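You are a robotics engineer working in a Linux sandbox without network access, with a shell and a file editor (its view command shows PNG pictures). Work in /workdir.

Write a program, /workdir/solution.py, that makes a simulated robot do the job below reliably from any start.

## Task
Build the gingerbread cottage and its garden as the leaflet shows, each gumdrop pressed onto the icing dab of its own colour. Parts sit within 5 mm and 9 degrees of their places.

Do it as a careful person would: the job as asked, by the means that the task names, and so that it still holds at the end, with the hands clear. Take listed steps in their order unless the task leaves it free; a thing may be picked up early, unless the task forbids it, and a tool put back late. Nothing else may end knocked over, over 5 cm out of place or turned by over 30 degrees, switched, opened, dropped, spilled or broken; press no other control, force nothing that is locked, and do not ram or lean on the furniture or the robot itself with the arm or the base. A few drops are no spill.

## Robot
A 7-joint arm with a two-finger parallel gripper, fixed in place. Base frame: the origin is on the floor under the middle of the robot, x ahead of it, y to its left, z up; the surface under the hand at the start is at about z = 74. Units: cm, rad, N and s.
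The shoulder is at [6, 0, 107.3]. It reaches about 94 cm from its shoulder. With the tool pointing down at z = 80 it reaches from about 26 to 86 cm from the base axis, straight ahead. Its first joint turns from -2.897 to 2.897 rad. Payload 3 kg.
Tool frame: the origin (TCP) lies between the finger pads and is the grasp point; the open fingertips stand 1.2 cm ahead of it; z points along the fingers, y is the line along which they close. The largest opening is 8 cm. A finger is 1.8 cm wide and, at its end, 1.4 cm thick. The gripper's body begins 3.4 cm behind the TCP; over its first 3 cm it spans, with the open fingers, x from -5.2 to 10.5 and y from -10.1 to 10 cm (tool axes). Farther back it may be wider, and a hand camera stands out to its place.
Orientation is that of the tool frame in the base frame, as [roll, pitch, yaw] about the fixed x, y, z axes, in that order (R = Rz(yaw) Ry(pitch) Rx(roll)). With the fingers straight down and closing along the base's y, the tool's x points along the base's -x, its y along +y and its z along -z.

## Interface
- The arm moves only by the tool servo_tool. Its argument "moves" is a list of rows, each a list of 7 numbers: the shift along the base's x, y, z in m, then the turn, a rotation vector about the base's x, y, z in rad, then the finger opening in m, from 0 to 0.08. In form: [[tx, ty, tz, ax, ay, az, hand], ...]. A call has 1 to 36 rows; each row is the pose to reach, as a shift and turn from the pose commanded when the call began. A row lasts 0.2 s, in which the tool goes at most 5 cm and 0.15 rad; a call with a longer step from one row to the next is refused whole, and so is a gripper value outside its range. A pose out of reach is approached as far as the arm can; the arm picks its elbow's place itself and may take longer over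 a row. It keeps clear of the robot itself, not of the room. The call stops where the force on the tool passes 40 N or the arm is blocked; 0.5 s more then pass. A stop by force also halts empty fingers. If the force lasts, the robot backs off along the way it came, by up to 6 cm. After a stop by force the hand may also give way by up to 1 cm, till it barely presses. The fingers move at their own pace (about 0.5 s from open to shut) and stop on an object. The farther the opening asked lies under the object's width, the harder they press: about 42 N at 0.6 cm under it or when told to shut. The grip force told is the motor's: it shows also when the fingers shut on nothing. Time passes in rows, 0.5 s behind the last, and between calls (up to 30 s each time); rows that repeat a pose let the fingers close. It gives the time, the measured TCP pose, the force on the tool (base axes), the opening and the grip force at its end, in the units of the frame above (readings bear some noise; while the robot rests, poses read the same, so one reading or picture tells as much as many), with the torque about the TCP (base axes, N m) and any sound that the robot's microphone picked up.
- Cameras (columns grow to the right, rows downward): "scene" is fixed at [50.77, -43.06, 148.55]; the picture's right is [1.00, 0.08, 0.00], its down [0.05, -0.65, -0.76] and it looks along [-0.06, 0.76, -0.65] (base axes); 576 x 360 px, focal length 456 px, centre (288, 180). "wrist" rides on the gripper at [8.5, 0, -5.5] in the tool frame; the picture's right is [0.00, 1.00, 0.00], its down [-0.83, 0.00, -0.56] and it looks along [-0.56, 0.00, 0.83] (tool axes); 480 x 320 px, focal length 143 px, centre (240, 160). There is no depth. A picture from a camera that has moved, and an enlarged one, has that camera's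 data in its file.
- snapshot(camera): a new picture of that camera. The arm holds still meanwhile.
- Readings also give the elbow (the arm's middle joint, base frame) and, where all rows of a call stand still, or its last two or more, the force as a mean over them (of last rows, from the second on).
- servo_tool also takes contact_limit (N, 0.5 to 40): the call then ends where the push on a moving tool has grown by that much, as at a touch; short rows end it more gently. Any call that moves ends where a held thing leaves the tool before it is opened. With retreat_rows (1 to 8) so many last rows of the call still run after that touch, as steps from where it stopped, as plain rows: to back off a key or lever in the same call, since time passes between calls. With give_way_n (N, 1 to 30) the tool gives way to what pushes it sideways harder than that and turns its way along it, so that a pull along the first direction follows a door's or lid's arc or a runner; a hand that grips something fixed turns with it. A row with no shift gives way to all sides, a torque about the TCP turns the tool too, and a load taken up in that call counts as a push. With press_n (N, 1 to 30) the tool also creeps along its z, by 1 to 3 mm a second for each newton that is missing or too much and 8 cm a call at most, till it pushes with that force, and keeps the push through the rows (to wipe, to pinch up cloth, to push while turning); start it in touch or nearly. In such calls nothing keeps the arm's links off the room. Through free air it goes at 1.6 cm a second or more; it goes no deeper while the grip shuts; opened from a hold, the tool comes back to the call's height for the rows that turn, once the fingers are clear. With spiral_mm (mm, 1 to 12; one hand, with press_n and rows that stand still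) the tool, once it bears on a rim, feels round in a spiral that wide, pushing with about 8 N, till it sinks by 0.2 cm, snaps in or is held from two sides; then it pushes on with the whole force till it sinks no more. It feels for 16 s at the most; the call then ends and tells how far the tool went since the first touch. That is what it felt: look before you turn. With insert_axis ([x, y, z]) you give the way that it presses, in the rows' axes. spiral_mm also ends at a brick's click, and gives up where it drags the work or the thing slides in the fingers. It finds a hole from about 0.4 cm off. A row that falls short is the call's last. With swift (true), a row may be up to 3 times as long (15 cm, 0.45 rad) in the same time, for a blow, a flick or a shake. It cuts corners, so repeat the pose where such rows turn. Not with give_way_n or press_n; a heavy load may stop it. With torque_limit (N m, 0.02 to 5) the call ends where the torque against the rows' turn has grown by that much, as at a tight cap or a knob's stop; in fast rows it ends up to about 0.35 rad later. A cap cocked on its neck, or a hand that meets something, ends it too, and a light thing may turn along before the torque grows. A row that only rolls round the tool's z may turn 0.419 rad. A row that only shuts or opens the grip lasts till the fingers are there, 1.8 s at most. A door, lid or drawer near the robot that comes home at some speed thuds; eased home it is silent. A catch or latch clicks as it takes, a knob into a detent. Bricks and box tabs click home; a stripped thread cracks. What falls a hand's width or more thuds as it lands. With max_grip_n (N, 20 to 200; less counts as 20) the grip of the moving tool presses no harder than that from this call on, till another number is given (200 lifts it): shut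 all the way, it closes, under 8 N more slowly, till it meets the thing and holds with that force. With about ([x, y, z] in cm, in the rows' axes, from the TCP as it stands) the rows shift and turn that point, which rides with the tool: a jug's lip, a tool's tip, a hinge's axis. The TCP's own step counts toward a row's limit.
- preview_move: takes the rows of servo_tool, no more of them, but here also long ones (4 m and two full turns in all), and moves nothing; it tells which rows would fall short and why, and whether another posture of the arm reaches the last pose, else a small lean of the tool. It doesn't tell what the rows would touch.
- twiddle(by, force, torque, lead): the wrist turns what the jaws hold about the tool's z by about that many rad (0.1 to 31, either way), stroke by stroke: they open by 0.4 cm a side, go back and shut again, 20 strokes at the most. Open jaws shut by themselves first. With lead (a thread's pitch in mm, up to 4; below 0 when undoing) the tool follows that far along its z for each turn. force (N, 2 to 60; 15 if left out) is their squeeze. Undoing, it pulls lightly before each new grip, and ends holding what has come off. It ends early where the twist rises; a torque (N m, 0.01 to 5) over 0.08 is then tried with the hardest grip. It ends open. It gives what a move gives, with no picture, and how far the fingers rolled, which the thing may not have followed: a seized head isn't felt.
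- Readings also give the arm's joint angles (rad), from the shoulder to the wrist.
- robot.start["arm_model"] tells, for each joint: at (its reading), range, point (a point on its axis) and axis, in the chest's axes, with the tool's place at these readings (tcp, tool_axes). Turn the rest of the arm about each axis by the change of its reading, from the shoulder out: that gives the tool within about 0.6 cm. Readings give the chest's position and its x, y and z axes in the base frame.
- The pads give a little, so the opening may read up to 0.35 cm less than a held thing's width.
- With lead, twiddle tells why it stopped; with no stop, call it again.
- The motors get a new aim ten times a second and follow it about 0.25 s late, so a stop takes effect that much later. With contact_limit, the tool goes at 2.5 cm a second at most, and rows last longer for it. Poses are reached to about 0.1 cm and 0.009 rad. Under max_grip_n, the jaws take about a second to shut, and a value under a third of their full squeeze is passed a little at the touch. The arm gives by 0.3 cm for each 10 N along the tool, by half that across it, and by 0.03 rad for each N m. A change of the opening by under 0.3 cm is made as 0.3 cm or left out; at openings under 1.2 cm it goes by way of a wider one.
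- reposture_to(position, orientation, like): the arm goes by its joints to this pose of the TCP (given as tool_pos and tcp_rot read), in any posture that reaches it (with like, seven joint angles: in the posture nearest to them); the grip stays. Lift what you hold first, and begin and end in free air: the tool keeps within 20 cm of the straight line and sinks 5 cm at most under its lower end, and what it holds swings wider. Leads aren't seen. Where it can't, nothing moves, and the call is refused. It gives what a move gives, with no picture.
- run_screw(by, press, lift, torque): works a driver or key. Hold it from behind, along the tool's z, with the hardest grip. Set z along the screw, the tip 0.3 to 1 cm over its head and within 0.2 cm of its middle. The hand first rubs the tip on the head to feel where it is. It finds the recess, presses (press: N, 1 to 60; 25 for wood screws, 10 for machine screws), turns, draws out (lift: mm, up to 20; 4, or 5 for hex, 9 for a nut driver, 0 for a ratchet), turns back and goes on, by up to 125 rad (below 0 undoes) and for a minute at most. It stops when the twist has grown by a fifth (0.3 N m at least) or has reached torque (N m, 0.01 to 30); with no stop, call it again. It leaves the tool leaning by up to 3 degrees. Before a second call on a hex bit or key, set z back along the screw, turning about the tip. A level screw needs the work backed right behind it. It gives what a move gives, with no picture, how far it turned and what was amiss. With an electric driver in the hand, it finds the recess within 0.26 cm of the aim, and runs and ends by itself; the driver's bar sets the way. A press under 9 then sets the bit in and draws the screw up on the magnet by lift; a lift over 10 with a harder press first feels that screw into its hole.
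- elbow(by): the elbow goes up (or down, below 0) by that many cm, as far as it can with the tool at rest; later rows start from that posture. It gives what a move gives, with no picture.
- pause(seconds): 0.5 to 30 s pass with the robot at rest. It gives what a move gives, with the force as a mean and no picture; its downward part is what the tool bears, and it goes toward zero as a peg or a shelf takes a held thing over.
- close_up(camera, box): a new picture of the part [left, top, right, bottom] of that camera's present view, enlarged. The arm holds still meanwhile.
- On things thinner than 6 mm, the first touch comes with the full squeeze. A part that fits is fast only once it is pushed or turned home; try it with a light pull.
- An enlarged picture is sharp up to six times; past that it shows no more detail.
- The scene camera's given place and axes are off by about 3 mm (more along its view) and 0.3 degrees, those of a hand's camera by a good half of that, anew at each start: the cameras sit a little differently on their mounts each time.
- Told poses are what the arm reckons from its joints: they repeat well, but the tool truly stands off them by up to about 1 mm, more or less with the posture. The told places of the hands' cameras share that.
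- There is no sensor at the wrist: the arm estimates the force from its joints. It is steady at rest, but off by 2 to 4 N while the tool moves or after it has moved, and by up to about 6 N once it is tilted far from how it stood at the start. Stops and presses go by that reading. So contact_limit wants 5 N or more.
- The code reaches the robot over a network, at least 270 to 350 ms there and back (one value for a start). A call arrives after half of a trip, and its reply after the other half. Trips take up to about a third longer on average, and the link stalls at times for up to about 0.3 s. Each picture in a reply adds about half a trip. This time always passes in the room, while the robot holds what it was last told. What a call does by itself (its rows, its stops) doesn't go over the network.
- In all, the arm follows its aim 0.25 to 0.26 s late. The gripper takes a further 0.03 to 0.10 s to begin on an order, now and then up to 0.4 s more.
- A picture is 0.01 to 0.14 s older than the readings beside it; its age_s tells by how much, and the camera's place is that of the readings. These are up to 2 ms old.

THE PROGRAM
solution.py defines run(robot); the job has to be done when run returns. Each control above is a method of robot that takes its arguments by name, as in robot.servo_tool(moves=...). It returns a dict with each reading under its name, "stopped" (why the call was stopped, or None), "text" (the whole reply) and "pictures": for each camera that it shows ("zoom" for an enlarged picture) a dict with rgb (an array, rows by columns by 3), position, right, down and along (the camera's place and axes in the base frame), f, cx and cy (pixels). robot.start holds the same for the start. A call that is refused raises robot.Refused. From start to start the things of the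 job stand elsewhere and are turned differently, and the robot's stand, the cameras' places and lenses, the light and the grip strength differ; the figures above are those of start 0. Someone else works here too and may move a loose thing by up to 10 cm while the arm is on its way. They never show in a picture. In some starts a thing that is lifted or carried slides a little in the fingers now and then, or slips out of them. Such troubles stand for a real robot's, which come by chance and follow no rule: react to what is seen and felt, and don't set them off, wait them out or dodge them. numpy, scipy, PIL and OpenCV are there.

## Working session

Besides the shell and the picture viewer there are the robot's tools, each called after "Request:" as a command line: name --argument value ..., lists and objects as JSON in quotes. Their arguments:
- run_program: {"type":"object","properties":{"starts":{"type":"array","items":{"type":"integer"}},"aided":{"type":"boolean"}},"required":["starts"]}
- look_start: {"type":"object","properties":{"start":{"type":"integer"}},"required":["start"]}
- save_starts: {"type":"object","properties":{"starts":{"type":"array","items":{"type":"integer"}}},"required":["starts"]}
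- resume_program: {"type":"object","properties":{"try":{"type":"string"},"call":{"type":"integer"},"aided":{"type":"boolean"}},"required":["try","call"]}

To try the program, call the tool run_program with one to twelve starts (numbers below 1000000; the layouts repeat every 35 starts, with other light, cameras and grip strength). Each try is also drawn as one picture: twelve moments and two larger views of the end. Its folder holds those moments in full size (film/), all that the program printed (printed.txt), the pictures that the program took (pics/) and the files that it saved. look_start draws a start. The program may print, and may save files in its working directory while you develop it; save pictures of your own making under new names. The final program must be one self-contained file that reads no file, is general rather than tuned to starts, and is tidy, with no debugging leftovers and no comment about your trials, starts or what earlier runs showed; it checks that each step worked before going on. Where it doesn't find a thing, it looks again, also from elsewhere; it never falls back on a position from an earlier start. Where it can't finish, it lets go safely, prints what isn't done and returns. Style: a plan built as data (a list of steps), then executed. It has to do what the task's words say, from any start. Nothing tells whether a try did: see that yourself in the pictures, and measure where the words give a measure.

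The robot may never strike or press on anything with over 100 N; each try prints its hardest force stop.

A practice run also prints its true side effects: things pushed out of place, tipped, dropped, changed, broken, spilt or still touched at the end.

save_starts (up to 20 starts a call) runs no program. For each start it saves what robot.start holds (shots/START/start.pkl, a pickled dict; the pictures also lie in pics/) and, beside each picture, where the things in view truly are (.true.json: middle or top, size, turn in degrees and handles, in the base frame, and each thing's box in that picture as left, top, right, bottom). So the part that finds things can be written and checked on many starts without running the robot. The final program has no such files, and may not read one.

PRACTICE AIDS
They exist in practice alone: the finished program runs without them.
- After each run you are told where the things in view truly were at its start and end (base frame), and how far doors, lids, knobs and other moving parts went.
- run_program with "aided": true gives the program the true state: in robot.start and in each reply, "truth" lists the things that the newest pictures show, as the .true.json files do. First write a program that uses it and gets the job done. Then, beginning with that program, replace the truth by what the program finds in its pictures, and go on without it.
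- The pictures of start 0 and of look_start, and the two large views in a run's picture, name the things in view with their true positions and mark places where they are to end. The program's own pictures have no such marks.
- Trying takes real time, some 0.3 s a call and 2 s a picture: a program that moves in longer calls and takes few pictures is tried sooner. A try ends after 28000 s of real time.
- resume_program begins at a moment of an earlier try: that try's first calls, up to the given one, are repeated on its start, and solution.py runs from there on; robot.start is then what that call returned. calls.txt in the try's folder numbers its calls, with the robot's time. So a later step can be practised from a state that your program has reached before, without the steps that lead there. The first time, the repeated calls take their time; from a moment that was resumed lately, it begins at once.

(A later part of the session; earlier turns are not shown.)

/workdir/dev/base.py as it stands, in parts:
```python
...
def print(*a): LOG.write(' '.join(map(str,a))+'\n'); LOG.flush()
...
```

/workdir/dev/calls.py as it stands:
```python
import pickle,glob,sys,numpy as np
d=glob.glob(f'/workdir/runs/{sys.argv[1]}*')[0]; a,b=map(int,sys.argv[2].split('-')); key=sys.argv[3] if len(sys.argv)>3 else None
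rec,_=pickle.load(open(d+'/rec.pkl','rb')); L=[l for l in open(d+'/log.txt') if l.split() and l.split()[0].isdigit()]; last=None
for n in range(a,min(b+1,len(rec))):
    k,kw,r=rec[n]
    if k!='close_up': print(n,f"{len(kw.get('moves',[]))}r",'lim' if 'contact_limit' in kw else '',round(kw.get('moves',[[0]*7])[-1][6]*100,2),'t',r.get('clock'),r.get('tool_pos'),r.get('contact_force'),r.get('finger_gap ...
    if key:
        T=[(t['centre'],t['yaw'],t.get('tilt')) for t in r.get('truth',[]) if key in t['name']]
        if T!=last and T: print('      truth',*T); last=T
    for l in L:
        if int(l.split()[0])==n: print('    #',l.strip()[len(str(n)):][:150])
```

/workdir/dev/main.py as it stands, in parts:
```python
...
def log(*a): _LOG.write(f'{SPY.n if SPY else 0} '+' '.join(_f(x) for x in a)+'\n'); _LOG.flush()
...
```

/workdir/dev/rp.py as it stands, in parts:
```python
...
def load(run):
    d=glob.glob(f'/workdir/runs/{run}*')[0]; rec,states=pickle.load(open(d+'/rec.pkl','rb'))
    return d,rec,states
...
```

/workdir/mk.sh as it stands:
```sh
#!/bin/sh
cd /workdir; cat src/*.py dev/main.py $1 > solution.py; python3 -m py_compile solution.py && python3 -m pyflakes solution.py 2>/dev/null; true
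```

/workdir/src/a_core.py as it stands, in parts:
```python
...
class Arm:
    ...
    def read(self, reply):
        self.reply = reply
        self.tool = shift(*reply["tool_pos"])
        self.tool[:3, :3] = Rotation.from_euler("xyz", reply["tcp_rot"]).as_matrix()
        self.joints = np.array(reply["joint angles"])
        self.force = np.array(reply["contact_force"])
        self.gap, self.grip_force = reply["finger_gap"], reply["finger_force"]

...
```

```bash
cd /workdir && ./mk.sh && cp -r src /tmp/src_161 && grep -n -A40 "STEP door" runs/137_start164/log.txt | head -60; python3 dev/calls.py 137_start164 128-146 door
```

```text
71:103 === STEP doorway gable clock 215.1
72-105 spot big rack 0.82 [0.0 0.0 0.002]
73-105 refit big rack 0.79 [0.024 -0.008 -0.001] [-0.0 0.0 -0.007]
74-105 choose doorway gable 0.0 [0.0 -0.0 9.0] -0.0 1.0
75-109 refit doorway gable 0.919 [-0.014 -0.072 0.008] [-0.008 0.001 -0.0]
76-113 gripped 0.59 7.4
77-114 off [-0.056 -0.019 0.056] [-0.001 -0.002 0.006]
78-116 short [1.438 1.218 -0.072 0.414 0.065 1.51 -2.531] [-18.572 26.994 -0.56]
79-117 untwist 0 [1.438 1.216 -0.072 0.415 0.066 1.51 -2.531] None
80-119 refit board 0.751 [0.084 0.036 0.006] [0.0 0.0 0.004]
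81-119 site [0.062 0.018 -0.002 -0.0] 0.424 [0.093 0.039 -0.001 0.0] 0.935
82-119 sight True 0.0 0.918 [0.003 0.002 -0.001] [0.001 -0.0 -0.0 0.0]
83-122 site [0.019 -0.01 -0.001 0.0] 0.911 [-0.003 -0.01 -0.0 0.0] 0.935
84-122 sight True 0.0 1.0 [0.002 -0.005 -0.008] [-0.001 -0.001 -0.0 0.0]
85-122 entry [-0.069 0.008 0.028] 0.079
86-123 stage None 0.103 3.4 [0.016 -0.218 -0.001]
87-127 refit board 0.879 [-0.224 -0.037 -0.013] [-0.0 0.0 -0.004]
88-127 examine 0.924 [0.061 0.07 -0.069] [0.002 0.006 0.007]
89-127 inspect 0.13 0.01
90:127 === STEP door clock 261.2
91-129 spot small rack 0.639 [0.25 0.0 0.0]
92-129 refit small rack 0.922 [-0.137 0.062 0.002] [-0.0 0.0 -0.016]
93-129 choose door 2.09 [0.769 -0.0 5.498] -0.565 0.825
94-133 refit door 0.98 [0.392 -0.07 -0.01] [-0.001 0.0 -0.001]
95-137 gripped 0.56 6.1
96-138 off [0.001 -0.036 0.038] [-0.001 0.004 -0.003]
97-141 refit board 0.887 [0.042 -0.02 0.009] [0.0 0.0 -0.006]
98-141 site [0.016 0.016 -0.002 0.0] 1.0
99-141 sight True 0.0 0.94 [-0.0 -0.014 0.001] [0.001 -0.0 -0.001 -0.084]
100-142 STOP stopped in row 6: the held thing left the tool; the commanded pose is now the measured one [1.7, -2.4, 0.6]
101-144 gauge None -0.007 [1.4 -0.4 0.4]
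102-145 trouble the door has slipped out of the fingers
103-150 spot small rack 0.576 [0.0 0.0 -0.002]
104-150 refit small rack 0.929 [0.004 0.009 0.002] [-0.0 0.0 -0.016]
105-152 refit small rack 0.9 [-0.065 -0.024 -0.002] [0.0 0.0 0.001]
106-154 refit small rack 0.869 [0.134 0.182 0.001] [-0.0 -0.0 -0.0]
107-154 trouble the door isn't where it should be
108-156 untwist 3.0 [1.206 0.525 -0.665 1.855 0.307 0.759 0.524] [0.642 0.361 -0.045 1.826 -0.116 0.838 0.782]
109-159 spot small rack 0.558 [0.25 0.0 -0.001]
110-159 refit small rack 0.942 [-0.061 0.133 0.002] [0.0 0.0 -0.016]
111-161 refit small rack 0.912 [-0.029 0.062 -0.003] [0.0 -0.0 0.001]
112-163 refit small rack 0.902 [-0.058 0.069 0.0] [-0.0 0.0 -0.0]
113-163 trouble the door isn't where it should be
114-166 spot small rack 0.57 [0.25 0.0 0.0]
115-166 refit small rack 0.948 [-0.071 0.06 0.001] [0.0 0.0 -0.017]
116-168 refit small rack 0.912 [-0.012 0.054 -0.002] [0.0 -0.0 0.001]
117-170 refit small rack 0.885 [-0.049 0.083 0.001] [-0.0 0.0 0.0]
118-170 trouble the door isn't where it should be
119-173 spot small rack 0.567 [0.25 0.0 -0.0]
120-173 refit small rack 0.955 [-0.069 0.1 0.001] [0.0 0.0 -0.016]
121-175 refit small rack 0.914 [0.007 0.057 -0.002] [0.0 -0.0 0.001]
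122-177 refit small rack 0.911 [-0.078 0.035 0.002] [-0.0 0.0 -0.0]
123-177 trouble the door isn't where it should be
124-180 spot small rack 0.571 [0.25 0.0 -0.001]
125-180 refit small rack 0.923 [-0.06 0.114 0.002] [0.0 0.0 -0.016]
126-182 refit small rack 0.912 [-0.017 0.049 -0.002] [0.0 -0.0 0.001]
127-184 refit small rack 0.885 [-0.057 0.034 0.001] [-0.0 0.0 -0.0]
128-184 trouble the door isn't where it should be
129-186 END clock 387.6
128 12r  1.5 t 265.1 [63.24, 41.82, 97.07] [-2.4, 0.3, -0.8] 1.49 0.1
      truth ([36.5, 52.6, 80.9], 56.0, 0) ([66.6, 36.4, 77.3], 55.0, 0)
    #  spot small rack 0.639 [0.25 0.0 0.0]
    #  refit small rack 0.922 [-0.137 0.062 0.002] [-0.0 0.0 -0.016]
    #  choose door 2.09 [0.769 -0.0 5.498] -0.565 0.825
130 1r  0.0 t 272.0 [63.22, 41.84, 97.08] [-2.6, 0.2, -1.0] 0.0 29.1
131 1r  1.3 t 273.2 [63.22, 41.84, 97.08] [-2.4, 0.2, -0.9] 1.29 0.1
132 26r  1.3 t 279.3 [66.19, 35.67, 83.96] [-0.4, -1.2, 1.3] 1.29 0.0
    #  refit door 0.98 [0.392 -0.07 -0.01] [-0.001 0.0 -0.001]
134 2r  1.3 t 281.2 [65.91, 35.17, 82.32] [1.1, -0.4, 0.6] 1.29 0.0
135 5r lim 1.3 t 283.1 [65.85, 35.23, 80.35] [-0.6, -1.5, 0.5] 1.29 0.0
136 1r  1.0 t 284.6 [65.85, 35.23, 80.35] [-0.6, -1.4, 0.4] 0.99 0.1
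137 2r  0.49 t 286.1 [65.85, 35.24, 80.35] [-0.6, -1.5, 0.4] 0.56 6.1
      truth ([36.5, 52.6, 80.9], 56.0, 0) ([66.6, 36.4, 77.4], 55.0, 0)
    #  gripped 0.56 6.1
    #  off [0.001 -0.036 0.038] [-0.001 0.004 -0.003]
139 4r  0.49 t 288.2 [65.83, 35.22, 83.82] [-0.9, -1.2, -0.6] 0.56 6.0
      truth ([36.5, 52.6, 80.9], 56.0, 0) ([66.6, 36.4, 80.8], 55.0, 0)
140 34r  0.49 t 296.0 [38.78, 48.83, 92.83] [2.5, -1.7, -1.8] 0.56 6.3
      truth ([36.5, 52.6, 80.9], 56.0, 0) ([37.1, 50.0, 90.2], 146.0, 13)
      truth ([36.5, 52.6, 80.9], 56.0, 0) ([37.1, 50.0, 90.2], 146.0, 12)
    #  refit board 0.887 [0.042 -0.02 0.009] [0.0 0.0 -0.006]
    #  site [0.016 0.016 -0.002 0.0] 1.0
    #  sight True 0.0 0.94 [-0.0 -0.014 0.001] [0.001 -0.0 -0.001 -0.084]
142 7r  0.49 t 298.4 [38.72, 49.9, 86.03] [1.7, -2.4, 0.6] 0.4 0.0
      truth ([36.4, 52.7, 80.9], 55.0, 1) ([39.3, 51.2, 76.3], -44.0, 90)
    #  STOP stopped in row 6: the held thing left the tool; the commanded pose is now the measured one [1.7, -2.4, 0.6]
143 9r  0.49 t 301.0 [38.68, 50.26, 82.63] [1.5, -1.8, 0.0] 0.4 0.1
144 7r lim 0.49 t 303.3 [38.67, 50.25, 81.51] [1.4, -0.4, 0.4] 0.4 0.0
    #  gauge None -0.007 [1.4 -0.4 0.4]
145 2r  0.49 t 304.5 [38.65, 50.25, 82.02] [2.1, -1.0, -1.2] 0.4 0.0
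    #  trouble the door has slipped out of the fingers
146 2r  0.49 t 305.8 [38.68, 50.31, 84.01] [1.3, 0.7, -1.7] 0.4 0.2
```

```bash
cd /workdir && grep -n -A70 "STEP forked" runs/137_start184/log.txt | head -90; python3 dev/calls.py 137_start184 268-300 forked
```

```text
182:256 === STEP forked tree clock 531.5
183-258 spot small rack 0.704 [0.0 0.0 -0.003]
184-258 refit small rack 0.968 [-0.037 0.064 0.005] [0.0 0.0 -0.004]
185-258 choose forked tree 0.657 [-0.0 0.0 7.5] -0.0 -1.0
186-262 refit forked tree 0.947 [0.095 -0.141 -0.008] [-0.005 -0.001 -0.014]
187-266 gripped 0.58 4.7
188-267 off [0.015 0.004 0.024] [0.001 -0.002 0.004]
189-270 refit board 0.99 [-0.008 0.105 -0.019] [0.0 0.0 -0.0]
190-270 site [0.024 -0.01 -0.001 -0.0] 1.0
191-270 sight True 0.0 0.951 [-0.0 0.0 0.006] [0.001 0.0 0.001 0.009]
192-273 gauge None 0.03 [1.2 -0.2 0.0]
193-276 site [-0.055 0.037 0.012 0.0] 1.0
194-276 sight True 0.0 0.943 [-0.003 -0.005 -0.001] [0.004 0.0 0.006 0.017]
195-280 site [0.0 0.0 0.0 0.0] 0.0
196-280 sight True 0.0 0.949 [-0.001 -0.006 0.005] [0.004 0.001 0.007 0.018]
197-280 entry [-0.059 -0.088 -0.011] 0.115
198-281 stage None 0.133 1.6 [-0.116 -0.085 -0.083]
199-282 trouble the forked tree doesn't go into its place
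200-285 spot small rack 0.59 [0.0 0.0 -0.005]
201-285 refit small rack 0.932 [-0.011 -0.112 0.007] [-0.0 0.0 -0.004]
202-287 refit small rack 0.906 [0.021 -0.066 -0.011] [0.0 0.0 -0.0]
203-289 STOP stopped in row 4: the force on the tool changed by as much as was asked; the commanded pose now lies [1.5, 0.7, 1.4]
204-293 spot small rack 0.548 [0.0 0.0 0.004]
205-293 refit small rack 0.961 [-0.0 0.08 0.005] [-0.0 0.0 -0.004]
206-295 refit small rack 0.917 [0.047 -0.016 -0.003] [0.0 -0.0 0.0]
207-297 refit small rack 0.863 [-0.002 -0.018 0.0] [-0.0 0.0 -0.001]
208-297 trouble the forked tree isn't where it should be
209-300 spot small rack 0.573 [0.0 0.0 -0.002]
210-300 refit small rack 0.948 [-0.031 0.069 0.006] [0.0 0.0 -0.003]
211-301 untwist 3.0 [-0.237 0.471 0.635 1.89 -0.459 0.602 -2.847] [0.355 0.356 0.002 1.898 0.005 0.591 -3.144]
212-304 refit small rack 0.864 [0.05 -0.084 -0.006] [0.0 0.0 -0.001]
213-306 refit small rack 0.917 [-0.033 0.003 0.002] [0.0 -0.0 0.0]
214-306 trouble the forked tree isn't where it should be
215-309 spot small rack 0.559 [0.0 0.0 -0.002]
216-309 refit small rack 0.961 [-0.054 0.053 0.005] [-0.0 0.0 -0.004]
217-311 refit small rack 0.926 [0.025 -0.04 -0.004] [0.0 -0.0 -0.0]
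218-313 refit small rack 0.879 [0.038 -0.008 0.001] [-0.0 0.0 -0.001]
219-313 trouble the forked tree isn't where it should be
220-316 spot small rack 0.577 [0.0 0.0 -0.002]
221-316 refit small rack 0.955 [-0.021 0.081 0.006] [-0.0 0.0 -0.004]
222-318 refit small rack 0.864 [0.019 -0.085 -0.005] [0.0 0.0 -0.001]
223-320 refit small rack 0.917 [0.007 -0.01 0.001] [0.0 -0.0 0.0]
224-320 trouble the forked tree isn't where it should be
225-323 spot small rack 0.558 [0.0 0.0 -0.001]
226-323 refit small rack 0.974 [-0.06 0.057 0.006] [-0.0 0.0 -0.005]
227-325 refit small rack 0.926 [0.056 -0.073 -0.006] [0.0 0.0 -0.0]
228-327 refit small rack 0.878 [0.008 0.062 0.003] [-0.0 0.0 -0.0]
229-327 trouble the forked tree isn't where it should be
230-329 END clock 671.8
268 4r  0.49 t 553.8 [80.86, 20.75, 85.85] [1.1, -0.2, -1.8] 0.58 4.8
      truth ([80.9, 20.6, 82.3], 41.0, 0)
269 18r  0.49 t 558.2 [46.62, 29.31, 96.49] [-0.4, -1.7, -0.1] 0.58 4.4
      truth ([46.1, 28.8, 93.1], 40.0, 13)
    #  refit board 0.99 [-0.008 0.105 -0.019] [0.0 0.0 -0.0]
    #  site [0.024 -0.01 -0.001 -0.0] 1.0
    #  sight True 0.0 0.951 [-0.0 0.0 0.006] [0.001 0.0 0.001 0.009]
271 8r  0.49 t 561.2 [44.97, 29.25, 85.76] [1.5, -1.6, 0.9] 0.58 4.6
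      truth ([45.0, 29.2, 82.2], 40.0, 0)
272 3r  0.49 t 562.6 [44.99, 29.31, 84.6] [0.5, -1.4, 1.2] 0.58 5.0
      truth ([45.0, 29.2, 81.1], 40.0, 0)
273 7r lim 0.49 t 564.9 [44.97, 29.31, 83.54] [1.2, -0.2, 0.0] 0.58 4.7
      truth ([45.0, 29.2, 80.0], 40.0, 0)
    #  gauge None 0.03 [1.2 -0.2 0.0]
274 2r  0.49 t 566.1 [44.96, 29.29, 84.04] [0.6, -1.2, 0.2] 0.58 5.2
      truth ([45.0, 29.2, 80.5], 40.0, 0)
    #  site [-0.055 0.037 0.012 0.0] 1.0
    #  sight True 0.0 0.943 [-0.003 -0.005 -0.001] [0.004 0.0 0.006 0.017]
277 2r  0.49 t 568.4 [46.75, 29.17, 84.68] [0.2, 1.6, -2.3] 0.58 4.8
      truth ([46.2, 28.6, 81.2], 40.0, 12)
278 2r  0.49 t 569.6 [46.71, 29.15, 84.04] [-0.4, -1.9, 0.6] 0.58 4.6
      truth ([46.2, 28.6, 80.6], 40.0, 12)
    #  site [0.0 0.0 0.0 0.0] 0.0
    #  sight True 0.0 0.949 [-0.001 -0.006 0.005] [0.004 0.001 0.007 0.018]
    #  entry [-0.059 -0.088 -0.011] 0.115
281 30r lim 0.49 t 577.5 [45.92, 28.55, 82.94] [1.9, -1.1, 2.2] 0.58 4.4
      truth ([45.9, 28.4, 79.4], 40.0, 2)
    #  stage None 0.133 1.6 [-0.116 -0.085 -0.083]
282 2r  0.49 t 578.7 [45.94, 28.52, 84.09] [1.0, -1.4, -2.4] 0.58 4.5
      truth ([45.9, 28.4, 80.5], 40.0, 2)
    #  trouble the forked tree doesn't go into its place
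283 2r  0.49 t 579.9 [45.91, 28.49, 86.02] [1.1, -0.9, -1.6] 0.58 4.5
      truth ([45.9, 28.4, 82.5], 40.0, 2)
284 20r  0.49 t 584.8 [73.67, 32.3, 97.11] [-0.1, -1.1, 1.8] 0.58 5.0
      truth ([74.1, 31.1, 93.8], 110.0, 20)
    #  spot small rack 0.59 [0.0 0.0 -0.005]
    #  refit small rack 0.932 [-0.011 -0.112 0.007] [-0.0 0.0 -0.004]
286 22r  0.49 t 591.1 [80.95, 20.77, 84.77] [0.9, -0.4, 0.9] 0.58 4.6
      truth ([80.9, 20.6, 81.2], 41.0, 2)
      truth ([80.8, 20.6, 81.2], 42.0, 2)
    #  refit small rack 0.906 [0.021 -0.066 -0.011] [0.0 0.0 -0.0]
288 3r  0.49 t 593.1 [81.05, 20.67, 83.56] [-0.3, -0.3, 5.2] 0.58 5.0
      truth ([81.0, 20.5, 80.1], 40.0, 2)
289 5r lim 0.49 t 594.7 [81.15, 20.62, 83.55] [1.5, 0.7, 1.4] 0.61 4.4
      truth ([81.0, 20.4, 80.1], 40.0, 2)
    #  STOP stopped in row 4: the force on the tool changed by as much as was asked; the commanded pose now lies [1.5, 0.7, 1.4]
290 1r  1.5 t 595.9 [81.08, 20.68, 83.57] [1.2, 0.2, 0.4] 1.51 0.1
      truth ([80.7, 20.5, 80.0], 40.0, 4)
291 4r  1.5 t 597.5 [81.04, 20.64, 87.51] [1.8, -0.6, -0.6] 1.51 0.1
      truth ([79.5, 22.0, 79.1], 42.0, 30)
292 19r  1.5 t 602.2 [73.57, 32.18, 97.06] [1.7, -1.1, 0.5] 1.51 0.0
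    #  spot small rack 0.548 [0.0 0.0 0.004]
    #  refit small rack 0.961 [-0.0 0.08 0.005] [-0.0 0.0 -0.004]
294 10r  1.5 t 606.2 [80.54, 21.32, 91.03] [0.0, 0.9, 0.8] 1.51 0.1
    #  refit small rack 0.917 [0.047 -0.016 -0.003] [0.0 -0.0 0.0]
296 10r  1.5 t 610.0 [80.31, 20.97, 91.08] [1.3, -0.3, 1.3] 1.51 0.0
    #  refit small rack 0.863 [-0.002 -0.018 0.0] [-0.0 0.0 -0.001]
    #  trouble the forked tree isn't where it should be
298 2r  1.5 t 612.1 [80.29, 20.93, 93.05] [1.8, -0.6, 0.7] 1.51 0.0
299 13r  1.5 t 615.6 [69.95, 23.83, 97.11] [3.8, -0.1, 0.9] 1.51 0.0
    #  spot small rack 0.573 [0.0 0.0 -0.002]
    #  refit small rack 0.948 [-0.031 0.069 0.006] [0.0 0.0 -0.003]
```

```bash
cd /workdir && cat dev/slips.py; python3 dev/slips.py 042 045 050 068 077 083 103 114 137 2>&1 | tail -70; ls runs | tr '\n' ' ' | cut -c1-200; cat dev/sum.py
```

```text
import pickle,glob,numpy as np,sys
for d in sorted(sum((glob.glob(f'/workdir/runs/{r}*') for r in sys.argv[1:]),[])):
    try: rec,_=pickle.load(open(d+'/rec.pkl','rb'))
    except Exception: continue
    L=open(d+'/log.txt').read().split('\n'); cur=None; seen=-9
    for l in L:
        if '=== STEP' in l: cur=l.split('STEP')[1].split('clock')[0].strip()
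        if ' gripped ' in l: g=int(l.split()[0]); gf=l.split()[3]
        if 'STOP' in l and 'left the' in l or 'slipped' in l and 'trouble' in l:
            n=int(l.split()[0])
            if n-seen<4 or n>=len(rec): continue
            seen=n; k,kw,r=rec[n]; p=np.array(rec[g][2]['tool_pos'])
            rows=np.array(kw['moves']); row=int(l.split('row ')[1].split(':')[0]) if 'row ' in l else len(rows)
            key=cur.split()[-1] if 'gable' not in cur and 'tree' not in cur else cur
            aft=next((t for m in range(n,min(n+12,len(rec))) for t in rec[m][2].get('truth',[]) if key in t['name'] and np.linalg.norm(np.array(t['centre'][:2])-r['tool_pos'][:2])<9 and m>n+1),None)
            print(d[-12:],cur,gf,f'call +{n-g} row {row}/{len(rows)}','moved',np.round(np.array(r['tool_pos'])-p,1),'dt',round(r['clock']-rec[g][2]['clock'],1),aft and (aft['centre'],aft.get('tilt')),'|',open(d+'/printed.txt').read()[:70].strip())
042_start122 fence 5.2 call +1 row 4/4 moved [-0.  -0.1  3.4] dt 1.7 ([66.2, 35.6, 76.9], 0) | Stopped because the fence has shifted too far in the fingers. Not done
045_start132 wall 4.5 call +2 row 13/15 moved [19.5 -9.9  5.5] dt 5.2 ([48.7, 46.4, 79.5], 1) | Stopped because the wall isn't where it should be. Not done: wall, wal
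050_start133 wall 8.7 call +1 row 4/4 moved [ 0.  -0.   3.6] dt 1.8 ([44.5, 70.2, 78.3], 1) | Stopped because the fence can't be reached. Not done: fence, red gumdr
077_start142 fence 4.5 call +2 row 4/4 moved [0.  0.1 3.5] dt 2.3 ([70.8, 32.9, 76.9], 0) | 
077_start143 roof 12.3 call +1 row 4/4 moved [ 0.  -0.   3.5] dt 1.6 ([19.5, 74.2, 75.0], 0) | Stopped because the fence isn't where it should be. Not done: fence, r
077_start143 fence 7.8 call +3 row 17/36 moved [-6.6  1.   8.7] dt 6.4 ([70.4, 25.1, 76.1], 0) | Stopped because the fence isn't where it should be. Not done: fence, r
083_start157 window gable 8.4 call +30 row 1/1 moved [-0.9  3.7  2.4] dt 58.0 None | Stopped because something broke. Not done: window gable, doorway gable
103_start170 roof 11.6 call +2 row 4/23 moved [ 0.  -0.  11.8] dt 3.5 ([8.4, 54.8, 75.0], 0) | 
103_start175 pointed tree 7.6 call +2 row 4/4 moved [-0.  -0.   3.5] dt 2.3 ([78.1, 25.7, 79.1], 0) | 
Traceback (most recent call last):
  File "/workdir/dev/slips.py", line 12, in <module>
    seen=n; k,kw,r=rec[n]; p=np.array(rec[g][2]['tool_pos'])
                                      ~~~^^^
IndexError: list index out of range
003_start3 004_start3 005_start20 006_start20 007_start20 008_start20 009_start20 010_start20 011_start20 011_start26 011_start27 012_start20 013_start1 013_start20 013_start55 014_start20 014_start55
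import sys,glob,re
for d in sorted(glob.glob(f'/workdir/runs/{sys.argv[1]}*')):
    o=d.split('/')[-1]+':'; P=None
    for l in open(d+'/log.txt'):
        w=l.split()
        if len(w)<2 or not w[0].isdigit(): continue
        n=w[0]
        if w[1]=='===': o+=f' |{n} '+''.join(x[:3] for x in w[3:w.index('clock')][:1])+' '
        elif w[1]=='stage': o+=('s' if w[2]=='None' else 'S')+(f'{float(w[3]):.2f}'[1:] if float(w[3])>.15 else '')
        elif w[1]=='entry': o+='e'
        elif w[1]=='slid': o+=f'~{float(w[3]):.1f}'
        elif w[1]=='pinch': o+='P' if float(w[2])>.52 else ''
        elif w[1]=='gauge': o+=('G' if w[2]!='None' else '')+(f'g{float(w[3]):.2f}' if abs(float(w[3]))>.1 else '')
        elif w[1]=='sight' and w[2]=='False': o+='B'
        elif w[1]=='inspect':
            if float(w[2])>.22 or float(w[3])>.06: o+=f'({float(w[2]):.2f} r{float(w[3]):.2f})'
        elif w[1]=='trouble': o+=f'<{n} '+' '.join(w[2:])[:70].replace('the ','')+'>'
        elif w[1]=='SOUND': o+=f'!' if 'snap' in l else f'<{n} {l.strip().split("SOUND")[1][-40:]}>'
        elif w[1]=='press': P=l
        elif w[1]=='STOP' and 'as much as was asked' not in l: o+=f'<{n} STOP {l.split(":")[1][:32] if ":" in l else l[:50]}>'
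        elif w[1]=='EXC': o+=' EXC '+[x for x in open(d+'/log.txt').read().split('EXC')[1].split('\n') if x.strip()][-2][-80:]
        elif w[1]=='END': o+=f' END {n}'
    p=open(d+'/printed.txt').read().strip()
    print(o+('\n   PRINTED: '+p[-300:] if p else ''))
```

```bash
cd /workdir && cat > dev/slips2.py <<'EOF'
import pickle,glob,numpy as np,sys
from scipy.spatial.transform import Rotation as R
for d in sorted(sum((glob.glob(f'/workdir/runs/{r}*') for r in sys.argv[1:]),[])):
    try: rec,_=pickle.load(open(d+'/rec.pkl','rb'))
    except Exception: continue
    L=open(d+'/log.txt').read().split('\n'); cur=None; out=[]; nc=0; hz=None
    for l in L:
        if '=== STEP' in l: cur=l.split('STEP')[1].split('clock')[0].strip()
        if ' choose ' in l: hz=l.split('[')[1].split(']')[0].split()[2]
        if ' gripped ' in l:
            g=int(l.split()[0]); gf=l.split()[3]
            if g>=len(rec): continue
            nc+=1
            ask=rec[g][1]['moves'][-1][6]; name=None; prev=None
            for n in range(g,len(rec)):
                k,kw,r=rec[n]
                if k=='servo_tool' and abs(kw['moves'][-1][6]-ask)>1e-6: break
                if 'left the' in str(r.get('stopped')) or (r['finger_force']<0.6 and n>g):
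                    out.append(f'[{cur} z{hz} f{gf} OUT +{n-g} t{r["clock"]-rec[g][2]["clock"]:.1f}]'); break
                T=r.get('truth') or []
                if k!='servo_tool' or not T: continue
                p=np.array(r['tool_pos']); M=R.from_euler('xyz',r['tcp_rot']).as_matrix()
                if name is None:
                    c=[t for t in T if 'rack' not in t['name'] and 'board' not in t['name'] and cur.split()[-1][:4] in t['name']]
                    if not c: continue
                    name=min(c,key=lambda t:np.linalg.norm(np.array(t['centre'][:2])-p[:2]))['name']
                c=[t for t in T if t['name']==name]
                if not c: continue
                t=min(c,key=lambda t:np.linalg.norm(np.array(t['centre'])-p))
                o=M.T@(np.array(t['centre'])-p)
                if prev is not None and 0.22<o[2]-prev[2]<2 and not kw.get('contact_limit'): out.append(f'{cur} z{hz} f{gf} {o[2]-prev[2]:.1f} +{n-g} t{r["clock"]-rec[g][2]["clock"]:.0f};')
                prev=o
    if out: print(d.split('/')[-1],nc,' '.join(out))
EOF
python3 dev/slips2.py 042 045 050 068 077 083 103 114 137 2>&1 | cut -c1-330
```

```text
Traceback (most recent call last):
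  File "/workdir/dev/slips2.py", line 18, in <module>
    if 'left the' in str(r.get('stopped')) or (r['finger_force']<0.6 and n>g):
                                               ~^^^^^^^^^^^^^^^^
KeyError: 'finger_force'
```

```bash
cd /workdir && sed -i "s/(r\['finger_force'\]<0.6 and n>g)/(r.get('finger_force',9)<0.6 and n>g)/" dev/slips2.py && python3 dev/slips2.py 042 045 050 068 077 083 103 114 137 2>&1 | cut -c1-330
```

```text
042_start122 19 wall z7.05 f4.6 0.5 +2 t4; forked tree z7.9 f5.4 0.6 +2 t8; [fence z4.187 f5.2 OUT +1 t1.7]
045_start127 11 wall z7.05 f7.5 0.6 +2 t6; wall z7.05 f7.5 0.3 +4 t8;
045_start132 1 [wall z7.05 f4.5 OUT +2 t5.2]
050_start133 12 [wall z6.598 f8.7 OUT +1 t1.8]
050_start159 12 roof z2.132 f9.8 0.7 +2 t7; roof z2.132 f9.6 0.4 +2 t8; forked tree z7.5 f5.9 0.7 +2 t8; fence z3.548 f19.4 0.4 +7 t16;
050_start160 16 roof z2.106 f8.8 1.0 +2 t10; fence z3.937 f5.3 0.3 +2 t10;
050_start167 16 roof z2.132 f6.9 0.7 +2 t6; pointed tree z8.5 f4.8 0.4 +1 t2;
068_start130 16 pointed tree z8.5 f7.5 0.3 +2 t8;
068_start138 16 roof z2.132 f12.0 0.3 +2 t10;
077_start142 19 [fence z3.937 f4.5 OUT +2 t2.3] green gumdrop z1.72 f8.0 0.2 +4 t10;
077_start143 16 [roof z2.132 f12.3 OUT +1 t1.6] pointed tree z8.487 f7.3 0.5 +3 t7; pointed tree z8.487 f7.8 0.2 +3 t9; [fence z3.937 f7.8 OUT +3 t6.4]
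077_start144 18 door z5.547 f6.6 0.3 +3 t10;
083_start151 16 roof z2.132 f8.4 1.0 +2 t9;
083_start157 3 [window gable z9.0 f0.1 OUT +0 t0.0]
103_start169 17 red gumdrop z1.937 f7.4 0.2 +1 t2;
103_start170 17 [roof z2.132 f11.6 OUT +2 t3.5]
103_start172 17 purple gumdrop z1.72 f9.2 1.4 +3 t10;
103_start173 12 fence z3.27 f22.6 0.4 +8 t17; fence z3.27 f22.6 1.6 +11 t19;
103_start175 18 [pointed tree z8.5 f7.6 OUT +2 t2.3] pointed tree z8.5 f7.9 0.6 +3 t8;
103_start177 16 purple gumdrop z1.937 f7.6 0.9 +3 t12;
114_start182 1 [wall z6.598 f0.0 OUT +0 t0.0]
114_start184 3 [window gable z9.0 f4.8 OUT +3 t3.6]
114_start185 1 [wall z6.598 f0.1 OUT +0 t0.0]
114_start189 16 door z5.537 f5.0 0.3 +3 t7; roof z2.132 f7.0 0.3 +4 t11;
137_start164 5 [door z5.498 f6.1 OUT +5 t12.3]
137_start166 20 roof z2.236 f17.3 0.5 +1 t2; [pointed tree z8.5 f8.0 OUT +2 t2.1] pointed tree z8.5 f7.4 0.7 +11 t23; [fence z3.27 f8.0 OUT +2 t2.3]
137_start184 10 door z5.547 f4.3 0.3 +3 t8;
137_start185 16 roof z2.285 f11.7 0.3 +2 t8;
137_start187 16 pointed tree z8.5 f6.4 0.3 +5 t9;
137_start190 12 roof z2.236 f7.7 0.3 +2 t10;
```

```bash
cd /workdir && cat > dev/stages.py <<'EOF'
import pickle,glob,numpy as np,sys
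Z={'wall':78.45,'window gable':80.9,'doorway gable':80.9,'door':77.55,'forked tree':79.0,'pointed tree':80.3,'fence':77.1}
rows=[]
for d in sorted(sum((glob.glob(f'/workdir/runs/{r}*') for r in sys.argv[1:]),[])):
    try: rec,_=pickle.load(open(d+'/rec.pkl','rb'))
    except Exception: continue
    L=open(d+'/log.txt').read().split('\n'); cur=None
    for i,l in enumerate(L):
        if '=== STEP' in l: cur=l.split('STEP')[1].split('clock')[0].strip()
        if ' stage ' in l and cur in Z:
            w=l.split(); n=int(w[0])
            if n>=len(rec): continue
            r=rec[n][2]; p=np.array(r['tool_pos'])
            key={'window gable':'gable','doorway gable':'gable','forked tree':'tree','pointed tree':'tree'}.get(cur,cur)
            c=[t for t in r.get('truth',[]) if key in t['name'] and not ('gable' in t['name'] and key=='door') and (key not in('tree','gable') or 1)]
            if not c: continue
            t=min(c,key=lambda t:np.linalg.norm(np.array(t['centre'][:2])-p[:2])-0.5*t['centre'][2])
            miss="doesn't go" in ' '.join(L[i+1:i+3])
            rows.append((cur,d.split('/')[-1],n,w[2],float(w[3]),float(w[4]),round(t['centre'][2]-Z[cur],2),miss))
for cur in Z:
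    rr=[r for r in rows if r[0]==cur]
    ok=[r for r in rr if not r[7]]
    print(cur,len(rr),'short pct',np.round(np.percentile([r[4] for r in ok],[5,50,90,100]),3),'force',np.round(np.percentile([r[5] for r in ok],[5,50,90,100]),1),'z',np.round(np.percentile([r[6] for r in ok],[0,50,90,100]),2))
    for r in rr:
        if r[7] or r[6]>0.6: print('    ',r[1:])
EOF
python3 dev/stages.py 083 103 114 137
```

```text
wall 76 short pct [-0.074 -0.001  0.053  0.095] force [-2.5 -0.3  0.9  2.2] z [0.25 0.35 0.45 0.55]
     ('083_start149', 44, 'None', 0.183, 2.6, 0.45, True)
window gable 33 short pct [-0.059 -0.003  0.065  0.113] force [-1.4  0.1  1.9  3.4] z [0.  0.2 0.2 0.3]
doorway gable 30 short pct [-0.048  0.006  0.073  0.103] force [-1.6  0.4  1.5  3.4] z [0.  0.2 0.2 0.3]
door 33 short pct [-0.069 -0.012  0.047  0.3  ] force [-2.6 -0.6  0.2  1.6] z [0.15 0.35 0.45 0.75]
     ('103_start173', 154, 'STOP', 0.231, 0.2, 0.75, False)
     ('103_start175', 157, 'STOP', 0.3, 1.5, 0.75, False)
     ('103_start175', 158, 'STOP', 0.411, 3.2, 0.75, True)
     ('137_start161', 149, 'STOP', 0.365, 0.0, 0.95, True)
     ('137_start184', 151, 'None', 0.318, 3.1, 1.05, True)
forked tree 27 short pct [-0.046 -0.001  0.042  0.099] force [-2.3 -0.6  0.9  1.4] z [0.2 0.3 0.4 0.4]
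     ('137_start184', 281, 'None', 0.133, 1.6, 0.4, True)
pointed tree 27 short pct [-0.059  0.01   0.074  0.576] force [-1.4 -0.1  1.9  5.1] z [0.  0.2 0.3 0.3]
     ('137_start166', 309, 'STOP', 3.12, -1.1, 3.5, True)
fence 51 short pct [-0.063  0.004  0.048  0.077] force [-2.2 -0.6  0.8  2.7] z [0.  0.4 0.6 0.6]
     ('137_start181', 296, 'None', 0.126, 2.4, 0.3, True)
```

```bash
cd /workdir && for r in 103_start175:157 137_start161:149 137_start184:151 103_start173:154; do d=${r%:*}; n=${r#*:}; echo "--- $d"; grep -A3 "STEP door " runs/$d/log.txt | grep choose; python3 dev/calls.py $d $((n-12))-$((n+1)) door | grep -v "^    #  refit" | sed 's/truth ([^)]*) //' | cut -c1-130; done 2>&1 | head -150
```

```text
--- 103_start175
131 choose door 2.657 [0.645 0.0 5.547] 0.149 -0.989
      ([34.8, 33.2, 80.5], 47.0, 1)
    #  site [0.097 0.033 0.01 -0.0] 0.975
    #  sight True 0.0 0.983 [-0.001 0.003 0.005] [-0.006 -0.003 -0.001 -0.004]
147 5r  0.46 t 320.3 [40.0, 36.92, 83.67] [-0.9, -0.7, 0.4] 0.55 6.8
      ([40.6, 37.4, 80.6], 47.0, 1)
148 3r  0.46 t 321.7 [39.99, 36.9, 82.59] [-0.4, 0.0, -0.8] 0.55 6.4
      ([40.6, 37.4, 79.6], 47.0, 1)
149 7r lim 0.46 t 324.0 [39.99, 36.89, 81.58] [0.6, -0.9, 0.8] 0.55 6.5
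      ([40.6, 37.4, 78.6], 47.0, 1)
    #  gauge None 0.041 [0.6 -0.9 0.8]
150 2r  0.46 t 325.2 [39.99, 36.84, 81.93] [1.7, 0.4, 1.0] 0.55 6.7
      ([40.6, 37.3, 78.9], 47.0, 1)
      ([40.5, 37.3, 79.0], 47.0, 1)
    #  site [0.0 0.0 0.0 0.0] 0.0
    #  sight True 0.0 0.941 [-0.001 0.026 -0.0] [-0.007 -0.0 0.001 0.019]
153 2r  0.46 t 327.8 [38.57, 36.95, 82.5] [2.7, -1.0, -0.3] 0.55 6.3
      ([39.6, 37.9, 79.7], 47.0, 13)
154 2r  0.46 t 329.0 [38.47, 37.05, 81.91] [1.5, 0.4, 0.1] 0.55 6.7
      ([39.5, 38.0, 79.1], 47.0, 13)
    #  site [0.0 0.0 0.0 0.0] 0.0
    #  sight True 0.0 0.917 [0.0 0.0 -0.001] [-0.0 0.0 0.0 -0.022]
    #  entry [-0.092 -0.06 0.056] 0.127
157 30r lim 0.46 t 336.1 [38.58, 37.07, 81.14] [-1.4, -0.3, 1.6] 0.58 7.0
      ([39.5, 38.0, 78.3], 47.0, 13)
    #  STOP stopped in row 26: the force on the tool changed by as much as was asked; the commanded pose now lie [-1.4, -0.3, 1.6]
    #  stage STOP 0.3 1.5 [-0.618 0.104 -0.339]
158 7r lim 0.46 t 337.7 [38.65, 37.15, 81.2] [-0.2, -2.0, 3.3] 0.58 7.1
      ([39.5, 38.0, 78.3], 47.0, 12)
    #  STOP stopped in row 3: the force on the tool changed by as much as was asked; the commanded pose now lies [-0.2, -2.0, 3.3]
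    #  stage STOP 0.411 3.2 [-0.504 0.1 -0.384]
--- 137_start161
122 choose door 2.515 [0.689 0.0 5.537] 0.296 -0.955
      ([42.8, 40.3, 80.4], 42.0, 1)
    #  site [-0.01 0.016 0.012 -0.0] 1.0
    #  sight True 0.0 0.879 [0.001 -0.015 0.004] [0.005 -0.001 0.0 -0.102]
139 5r  0.49 t 284.7 [48.24, 43.85, 83.86] [-1.2, 0.2, -1.1] 0.55 5.9
      ([48.7, 44.4, 80.7], 42.0, 2)
140 3r  0.49 t 286.1 [48.26, 43.8, 82.73] [0.0, -0.4, -0.4] 0.55 5.0
      ([48.7, 44.3, 79.5], 42.0, 2)
141 7r lim 0.49 t 288.3 [48.27, 43.9, 81.79] [-0.5, -0.6, 0.8] 0.55 5.2
      ([48.7, 44.4, 78.6], 41.0, 2)
    #  STOP stopped in row 7: the force on the tool changed by as much as was asked; the commanded pose now lies [-0.5, -0.6, 0.8]
    #  gauge STOP 0.159 [-0.5 -0.6 0.8]
142 2r  0.49 t 289.5 [48.3, 43.86, 82.27] [-0.5, 0.0, -0.9] 0.55 5.1
      ([48.8, 44.3, 79.1], 41.0, 2)
      ([48.7, 44.3, 79.1], 41.0, 2)
      ([48.7, 44.4, 79.1], 41.0, 2)
    #  site [0.0 0.0 0.0 0.0] 0.0
    #  sight True 0.0 0.583 [-0.001 -0.008 -0.001] [0.002 -0.001 0.0 0.051]
145 2r  0.49 t 292.1 [46.81, 44.08, 82.68] [0.8, -2.6, -1.2] 0.55 5.1
      ([47.8, 45.0, 79.7], 41.0, 11)
146 2r  0.49 t 293.3 [46.85, 44.06, 82.07] [0.0, 0.2, -0.6] 0.55 5.0
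      ([47.9, 45.0, 79.1], 41.0, 11)
      ([47.8, 45.0, 79.1], 41.0, 11)
    #  site [0.0 0.0 0.0 0.0] 0.0
    #  sight True 0.0 1.0 [0.0 -0.011 0.0] [0.002 -0.0 -0.001 -0.022]
    #  entry [-0.086 -0.017 0.005] 0.096
149 30r lim 0.49 t 301.1 [47.29, 44.47, 81.46] [-0.1, 0.0, -0.6] 0.58 5.8
      ([48.0, 45.1, 78.5], 41.0, 6)
    #  STOP stopped in row 30: the force on the tool changed by as much as was asked; the commanded pose now lie [-0.1, 0.0, -0.6]
    #  stage STOP 0.365 0.0 [-0.079 -0.155 -0.403]
150 2r  0.49 t 302.2 [47.33, 44.46, 82.12] [0.6, -0.9, -1.3] 0.58 5.3
      ([48.0, 45.1, 79.2], 41.0, 7)
    #  trouble the door doesn't go into its place
--- 137_start184
125 choose door 2.657 [0.645 0.0 5.547] 0.149 -0.989
      ([47.2, 50.4, 80.3], 130.0, 1)
      ([47.2, 50.3, 80.3], 130.0, 1)
    #  site [-0.033 0.013 0.011 -0.0] 0.9
    #  sight True 0.0 0.948 [0.001 -0.013 0.001] [-0.007 0.0 -0.001 -0.018]
141 5r  0.49 t 303.9 [50.4, 44.7, 83.79] [0.0, 1.4, 0.1] 0.58 3.9
      ([50.9, 44.1, 80.5], 130.0, 1)
142 3r  0.49 t 305.5 [50.37, 44.67, 82.62] [1.4, -0.5, 1.3] 0.58 4.1
      ([50.8, 44.1, 79.3], 130.0, 1)
143 7r lim 0.49 t 307.7 [50.38, 44.79, 81.87] [-0.3, -0.2, 6.5] 0.58 4.5
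      ([50.8, 44.2, 78.6], 130.0, 2)
    #  gauge None 0.267 [-0.3 -0.2 6.5]
144 2r  0.49 t 308.9 [50.39, 44.66, 82.07] [1.6, -0.4, -2.7] 0.58 3.6
      ([50.9, 44.1, 78.7], 130.0, 1)
      ([50.9, 44.1, 78.8], 130.0, 1)
    #  site [0.012 0.0 -0.0 -0.0] 0.167
    #  sight True 0.0 0.952 [-0.001 0.035 -0.001] [-0.011 -0.0 0.001 0.022]
147 2r  0.49 t 311.4 [50.61, 46.16, 82.76] [2.0, -0.5, -0.9] 0.58 4.0
      ([51.5, 45.0, 79.7], 130.0, 12)
148 2r  0.49 t 312.6 [50.65, 46.17, 82.18] [1.3, -0.5, 1.5] 0.58 4.3
      ([51.6, 45.0, 79.1], 130.0, 12)
    #  site [0.0 0.0 0.0 0.0] 0.0
    #  sight True 0.0 1.0 [0.0 -0.007 0.001] [-0.0 0.0 -0.0 -0.036]
    #  entry [-0.062 -0.071 0.011] 0.099
151 30r lim 0.49 t 320.5 [51.12, 45.6, 81.4] [-0.6, -1.0, 4.6] 0.61 4.8
      ([51.7, 44.8, 78.6], 129.0, 5)
    #  stage None 0.318 3.1 [0.077 -0.094 -0.217]
152 2r  0.49 t 321.7 [51.12, 45.53, 82.15] [0.5, -0.6, -0.5] 0.58 4.5
      ([51.7, 44.8, 79.4], 130.0, 4)
    #  trouble the door doesn't go into its place
--- 103_start173
127 choose door 2.514 [0.689 0.0 5.537] 0.296 -0.955
      ([21.6, 45.1, 80.5], -135.0, 1)
    #  site [0.072 0.01 0.009 -0.0] 0.9
    #  sight True 0.0 0.966 [-0.0 0.004 0.002] [-0.004 -0.002 -0.001 -0.008]
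144 5r  0.46 t 298.0 [26.93, 48.59, 83.65] [-0.7, 0.5, 0.4] 0.58 3.8
      ([27.5, 49.2, 80.7], -135.0, 1)
145 3r  0.46 t 299.4 [26.93, 48.61, 82.61] [-0.5, 1.0, -0.6] 0.58 4.2
      ([27.5, 49.2, 79.6], -135.0, 1)
146 7r lim 0.46 t 301.7 [26.88, 48.64, 81.58] [-0.3, 0.3, 0.4] 0.58 3.5
      ([27.4, 49.2, 78.6], -135.0, 1)
    #  gauge None 0.031 [-0.3 0.3 0.4]
147 2r  0.46 t 302.9 [26.89, 48.59, 82.03] [-0.5, 0.1, -0.7] 0.58 3.7
      ([27.5, 49.2, 79.0], -135.0, 1)
    #  site [0.0 0.0 0.0 0.0] 0.0
    #  sight True 0.0 0.833 [-0.0 0.005 -0.0] [-0.001 -0.0 0.0 0.014]
150 2r  0.46 t 305.7 [25.47, 48.69, 82.44] [0.2, 0.7, -0.7] 0.58 4.2
      ([26.4, 49.7, 79.7], -135.0, 12)
151 2r  0.46 t 306.9 [25.43, 48.71, 81.87] [-0.4, 0.9, -0.8] 0.58 3.8
      ([26.4, 49.8, 79.1], -135.0, 13)
      ([26.4, 49.7, 79.1], -135.0, 13)
    #  site [0.0 0.0 0.0 0.0] 0.0
    #  sight True 0.0 0.893 [-0.0 -0.007 0.0] [-0.003 -0.001 -0.001 -0.008]
    #  entry [0.004 0.01 -0.008] 0.026
154 30r lim 0.46 t 313.6 [25.46, 48.78, 81.12] [-0.3, 0.5, -0.6] 0.58 4.5
      ([26.3, 49.7, 78.3], -135.0, 10)
    #  STOP stopped in row 23: the force on the tool changed by as much as was asked; the commanded pose now lie [-0.3, 0.5, -0.6]
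    #  stage STOP 0.231 0.2 [-0.74 0.04 -0.442]
155 8r lim 0.46 t 316.1 [26.1, 49.41, 80.85] [-1.1, 0.0, 0.8] 0.58 4.2
      ([26.6, 50.0, 77.8], -135.0, 1)
    #  stage None 0.003 1.6 [0.051 0.045 0.061]
```

```bash
cd /workdir && cat > /tmp/q.py <<'EOF'
import pickle,numpy as np,sys
from scipy.spatial.transform import Rotation as R
for d,a,b in (('137_start161',136,152),('137_start184',138,153),('103_start175',144,159)):
    rec,_=pickle.load(open(f'/workdir/runs/{d}/rec.pkl','rb'))
    print(d)
    for n in range(a,b):
        k,kw,r=rec[n]; T=r.get('truth') or []
        B=[t for t in T if 'board' in t['name']]; D=[t for t in T if t['name'].endswith('door') or 'door ' in t['name']]
        if n==a: print([ {k:v for k,v in t.items() if k!='box'} for t in B+D])
        if B and D and k=='servo_tool':
            y=np.radians(B[0]['yaw']) if 'yaw' in B[0] else None
            print(n,[(t['centre'],) for t in B+D],r['tool_pos'])
EOF
python3 /tmp/q.py | cut -c1-600 | head -30
```

```text
137_start161
[{'name': 'iced cake board', 'centre': [54.6, 42.7, 75.1], 'size': [29.0, 24.0, 2.2], 'yaw': -49.0, 'tilt': 0, 'foot_top_z': [74.0, 76.2]}, {'name': 'red gingerbread door', 'centre': [42.8, 40.3, 80.4], 'size': [2.4, 0.6, 5.1], 'yaw': 42.0, 'tilt': 1, 'foot_top_z': [77.8, 82.9]}]
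136 [([54.6, 42.7, 75.1],), ([42.8, 40.3, 80.4],)] [42.29, 39.83, 83.58]
139 [([54.6, 42.7, 75.1],), ([48.7, 44.4, 80.7],)] [48.24, 43.85, 83.86]
140 [([54.6, 42.7, 75.1],), ([48.7, 44.3, 79.5],)] [48.26, 43.8, 82.73]
141 [([54.6, 42.7, 75.1],), ([48.7, 44.4, 78.6],)] [48.27, 43.9, 81.79]
142 [([54.6, 42.7, 75.1],), ([48.8, 44.3, 79.1],)] [48.3, 43.86, 82.27]
145 [([54.6, 42.7, 75.1],), ([47.8, 45.0, 79.7],)] [46.81, 44.08, 82.68]
146 [([54.6, 42.7, 75.1],), ([47.9, 45.0, 79.1],)] [46.85, 44.06, 82.07]
149 [([54.6, 42.7, 75.1],), ([48.0, 45.1, 78.5],)] [47.29, 44.47, 81.46]
150 [([54.6, 42.7, 75.1],), ([48.0, 45.1, 79.2],)] [47.33, 44.46, 82.12]
151 [([54.6, 42.7, 75.1],), ([47.9, 45.1, 81.2],)] [47.3, 44.46, 84.17]
137_start184
[{'name': 'iced cake board', 'centre': [49.2, 38.3, 75.1], 'size': [29.0, 24.0, 2.2], 'yaw': -140.0, 'tilt': 0, 'foot_top_z': [74.0, 76.2]}, {'name': 'red gingerbread door', 'centre': [47.2, 50.4, 80.3], 'size': [2.4, 0.6, 5.1], 'yaw': 130.0, 'tilt': 1, 'foot_top_z': [77.7, 82.8]}]
138 [([49.2, 38.3, 75.1],), ([47.2, 50.4, 80.3],)] [46.71, 50.91, 83.61]
141 [([49.2, 38.3, 75.1],), ([50.9, 44.1, 80.5],)] [50.4, 44.7, 83.79]
142 [([49.2, 38.3, 75.1],), ([50.8, 44.1, 79.3],)] [50.37, 44.67, 82.62]
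143 [([49.2, 38.3, 75.1],), ([50.8, 44.2, 78.6],)] [50.38, 44.79, 81.87]
144 [([49.2, 38.3, 75.1],), ([50.9, 44.1, 78.7],)] [50.39, 44.66, 82.07]
147 [([49.2, 38.3, 75.1],), ([51.5, 45.0, 79.7],)] [50.61, 46.16, 82.76]
148 [([49.2, 38.3, 75.1],), ([51.6, 45.0, 79.1],)] [50.65, 46.17, 82.18]
151 [([49.2, 38.3, 75.1],), ([51.7, 44.8, 78.6],)] [51.12, 45.6, 81.4]
152 [([49.2, 38.3, 75.1],), ([51.7, 44.8, 79.4],)] [51.12, 45.53, 82.15]
103_start175
[{'name': 'iced cake board', 'centre': [46.5, 36.5, 75.1], 'size': [29.0, 24.0, 2.2], 'yaw': -43.0, 'tilt': 0, 'foot_top_z': [74.0, 76.2]}, {'name': 'red gingerbread door', 'centre': [34.7, 33.2, 80.5], 'size': [2.4, 0.6, 5.1], 'yaw': 47.0, 'tilt': 1, 'foot_top_z': [77.9, 83.1]}]
144 [([46.5, 36.5, 75.1],), ([34.7, 33.2, 80.5],)] [34.16, 32.7, 83.51]
147 [([46.5, 36.5, 75.1],), ([40.6, 37.4, 80.6],)] [40.0, 36.92, 83.67]
148 [([46.5, 36.5, 75.1],), ([40.6, 37.4, 79.6],)] [39.99, 36.9, 82.59]
149 [([46.5, 36.5, 75.1],), ([40.6, 37.4, 78.6],)] [39.99, 36.89, 81.58]
150 [([46.5, 36.5, 75.1],), ([40.6, 37.3, 78.9],)] [39.99, 36.84, 81.93]
```

```bash
cd /workdir && cat dev/x_all.py; grep -n -B12 -A3 "crash" runs/161_start182/log.txt | cut -c1-170 | head -50
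```

```text
def _run(robot):
    b=Builder(robot); arm=b.arm; b.survey(); out=open('stat.txt','w'); seen=[]; used=[]
    for step in PLAN:
        thing=next(t for t in b.things if t.name==step.part and t not in used); used.append(thing)
        if not thing.on_edge: continue
        line=thing.name[:6].ljust(7); arm.heard=''
        try:
            if thing.carrier not in seen: b.locate(thing.carrier); seen.append(thing.carrier)
            choice=b.choose(thing,step,[])
            if choice is None: continue
            G,turn,_=choice; thing.T=thing.T@turn
            for n in range(REPS):
                b.size_up(thing,G); b.close_on(thing,G); line+=f' {arm.gap}/{arm.grip_force}'; b.let_go()
        except Trouble as e:
            line+=f" {'X' if 'crash' in arm.heard else '?'} {e}"; b.held=None; arm.jaws(1.5); arm.move(shift(z=4)@arm.aim,step=1.2)
        out.write(line+'\n'); out.flush()
98-273 off [0.034 -0.026 0.031] [0.001 -0.002 0.004]
99-275 choose forked tree 0.296 [0.089 -0.0 7.487] -0.296 0.955
100-279 refit forked tree 0.961 [-0.037 0.107 0.007] [0.006 -0.0 -0.02]
101-282 gripped 0.59 9.1
102-283 off [0.019 -0.094 -0.006] [-0.002 0.0 -0.005]
103-289 refit forked tree 0.951 [0.01 -0.037 -0.0] [-0.002 -0.0 -0.019]
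104-292 gripped 0.59 8.3
105-293 off [-0.047 -0.041 -0.004] [-0.003 -0.0 0.005]
106-299 refit forked tree 0.919 [-0.004 -0.062 0.004] [-0.002 -0.0 0.004]
107-302 gripped 0.59 9.0
108-303 off [0.017 0.051 0.011] [0.005 -0.001 -0.006]
109-309 refit forked tree 0.953 [0.014 0.123 0.006] [0.009 -0.0 -0.019]
110:312 SOUND heard: crash
111-312 gripped 0.68 21.6
112-316 choose pointed tree 0.0 [0.0 -0.0 8.5] -0.0 1.0
113-320 refit pointed tree 0.897 [-0.04 0.008 0.001] [-0.009 -0.0 0.012]
```

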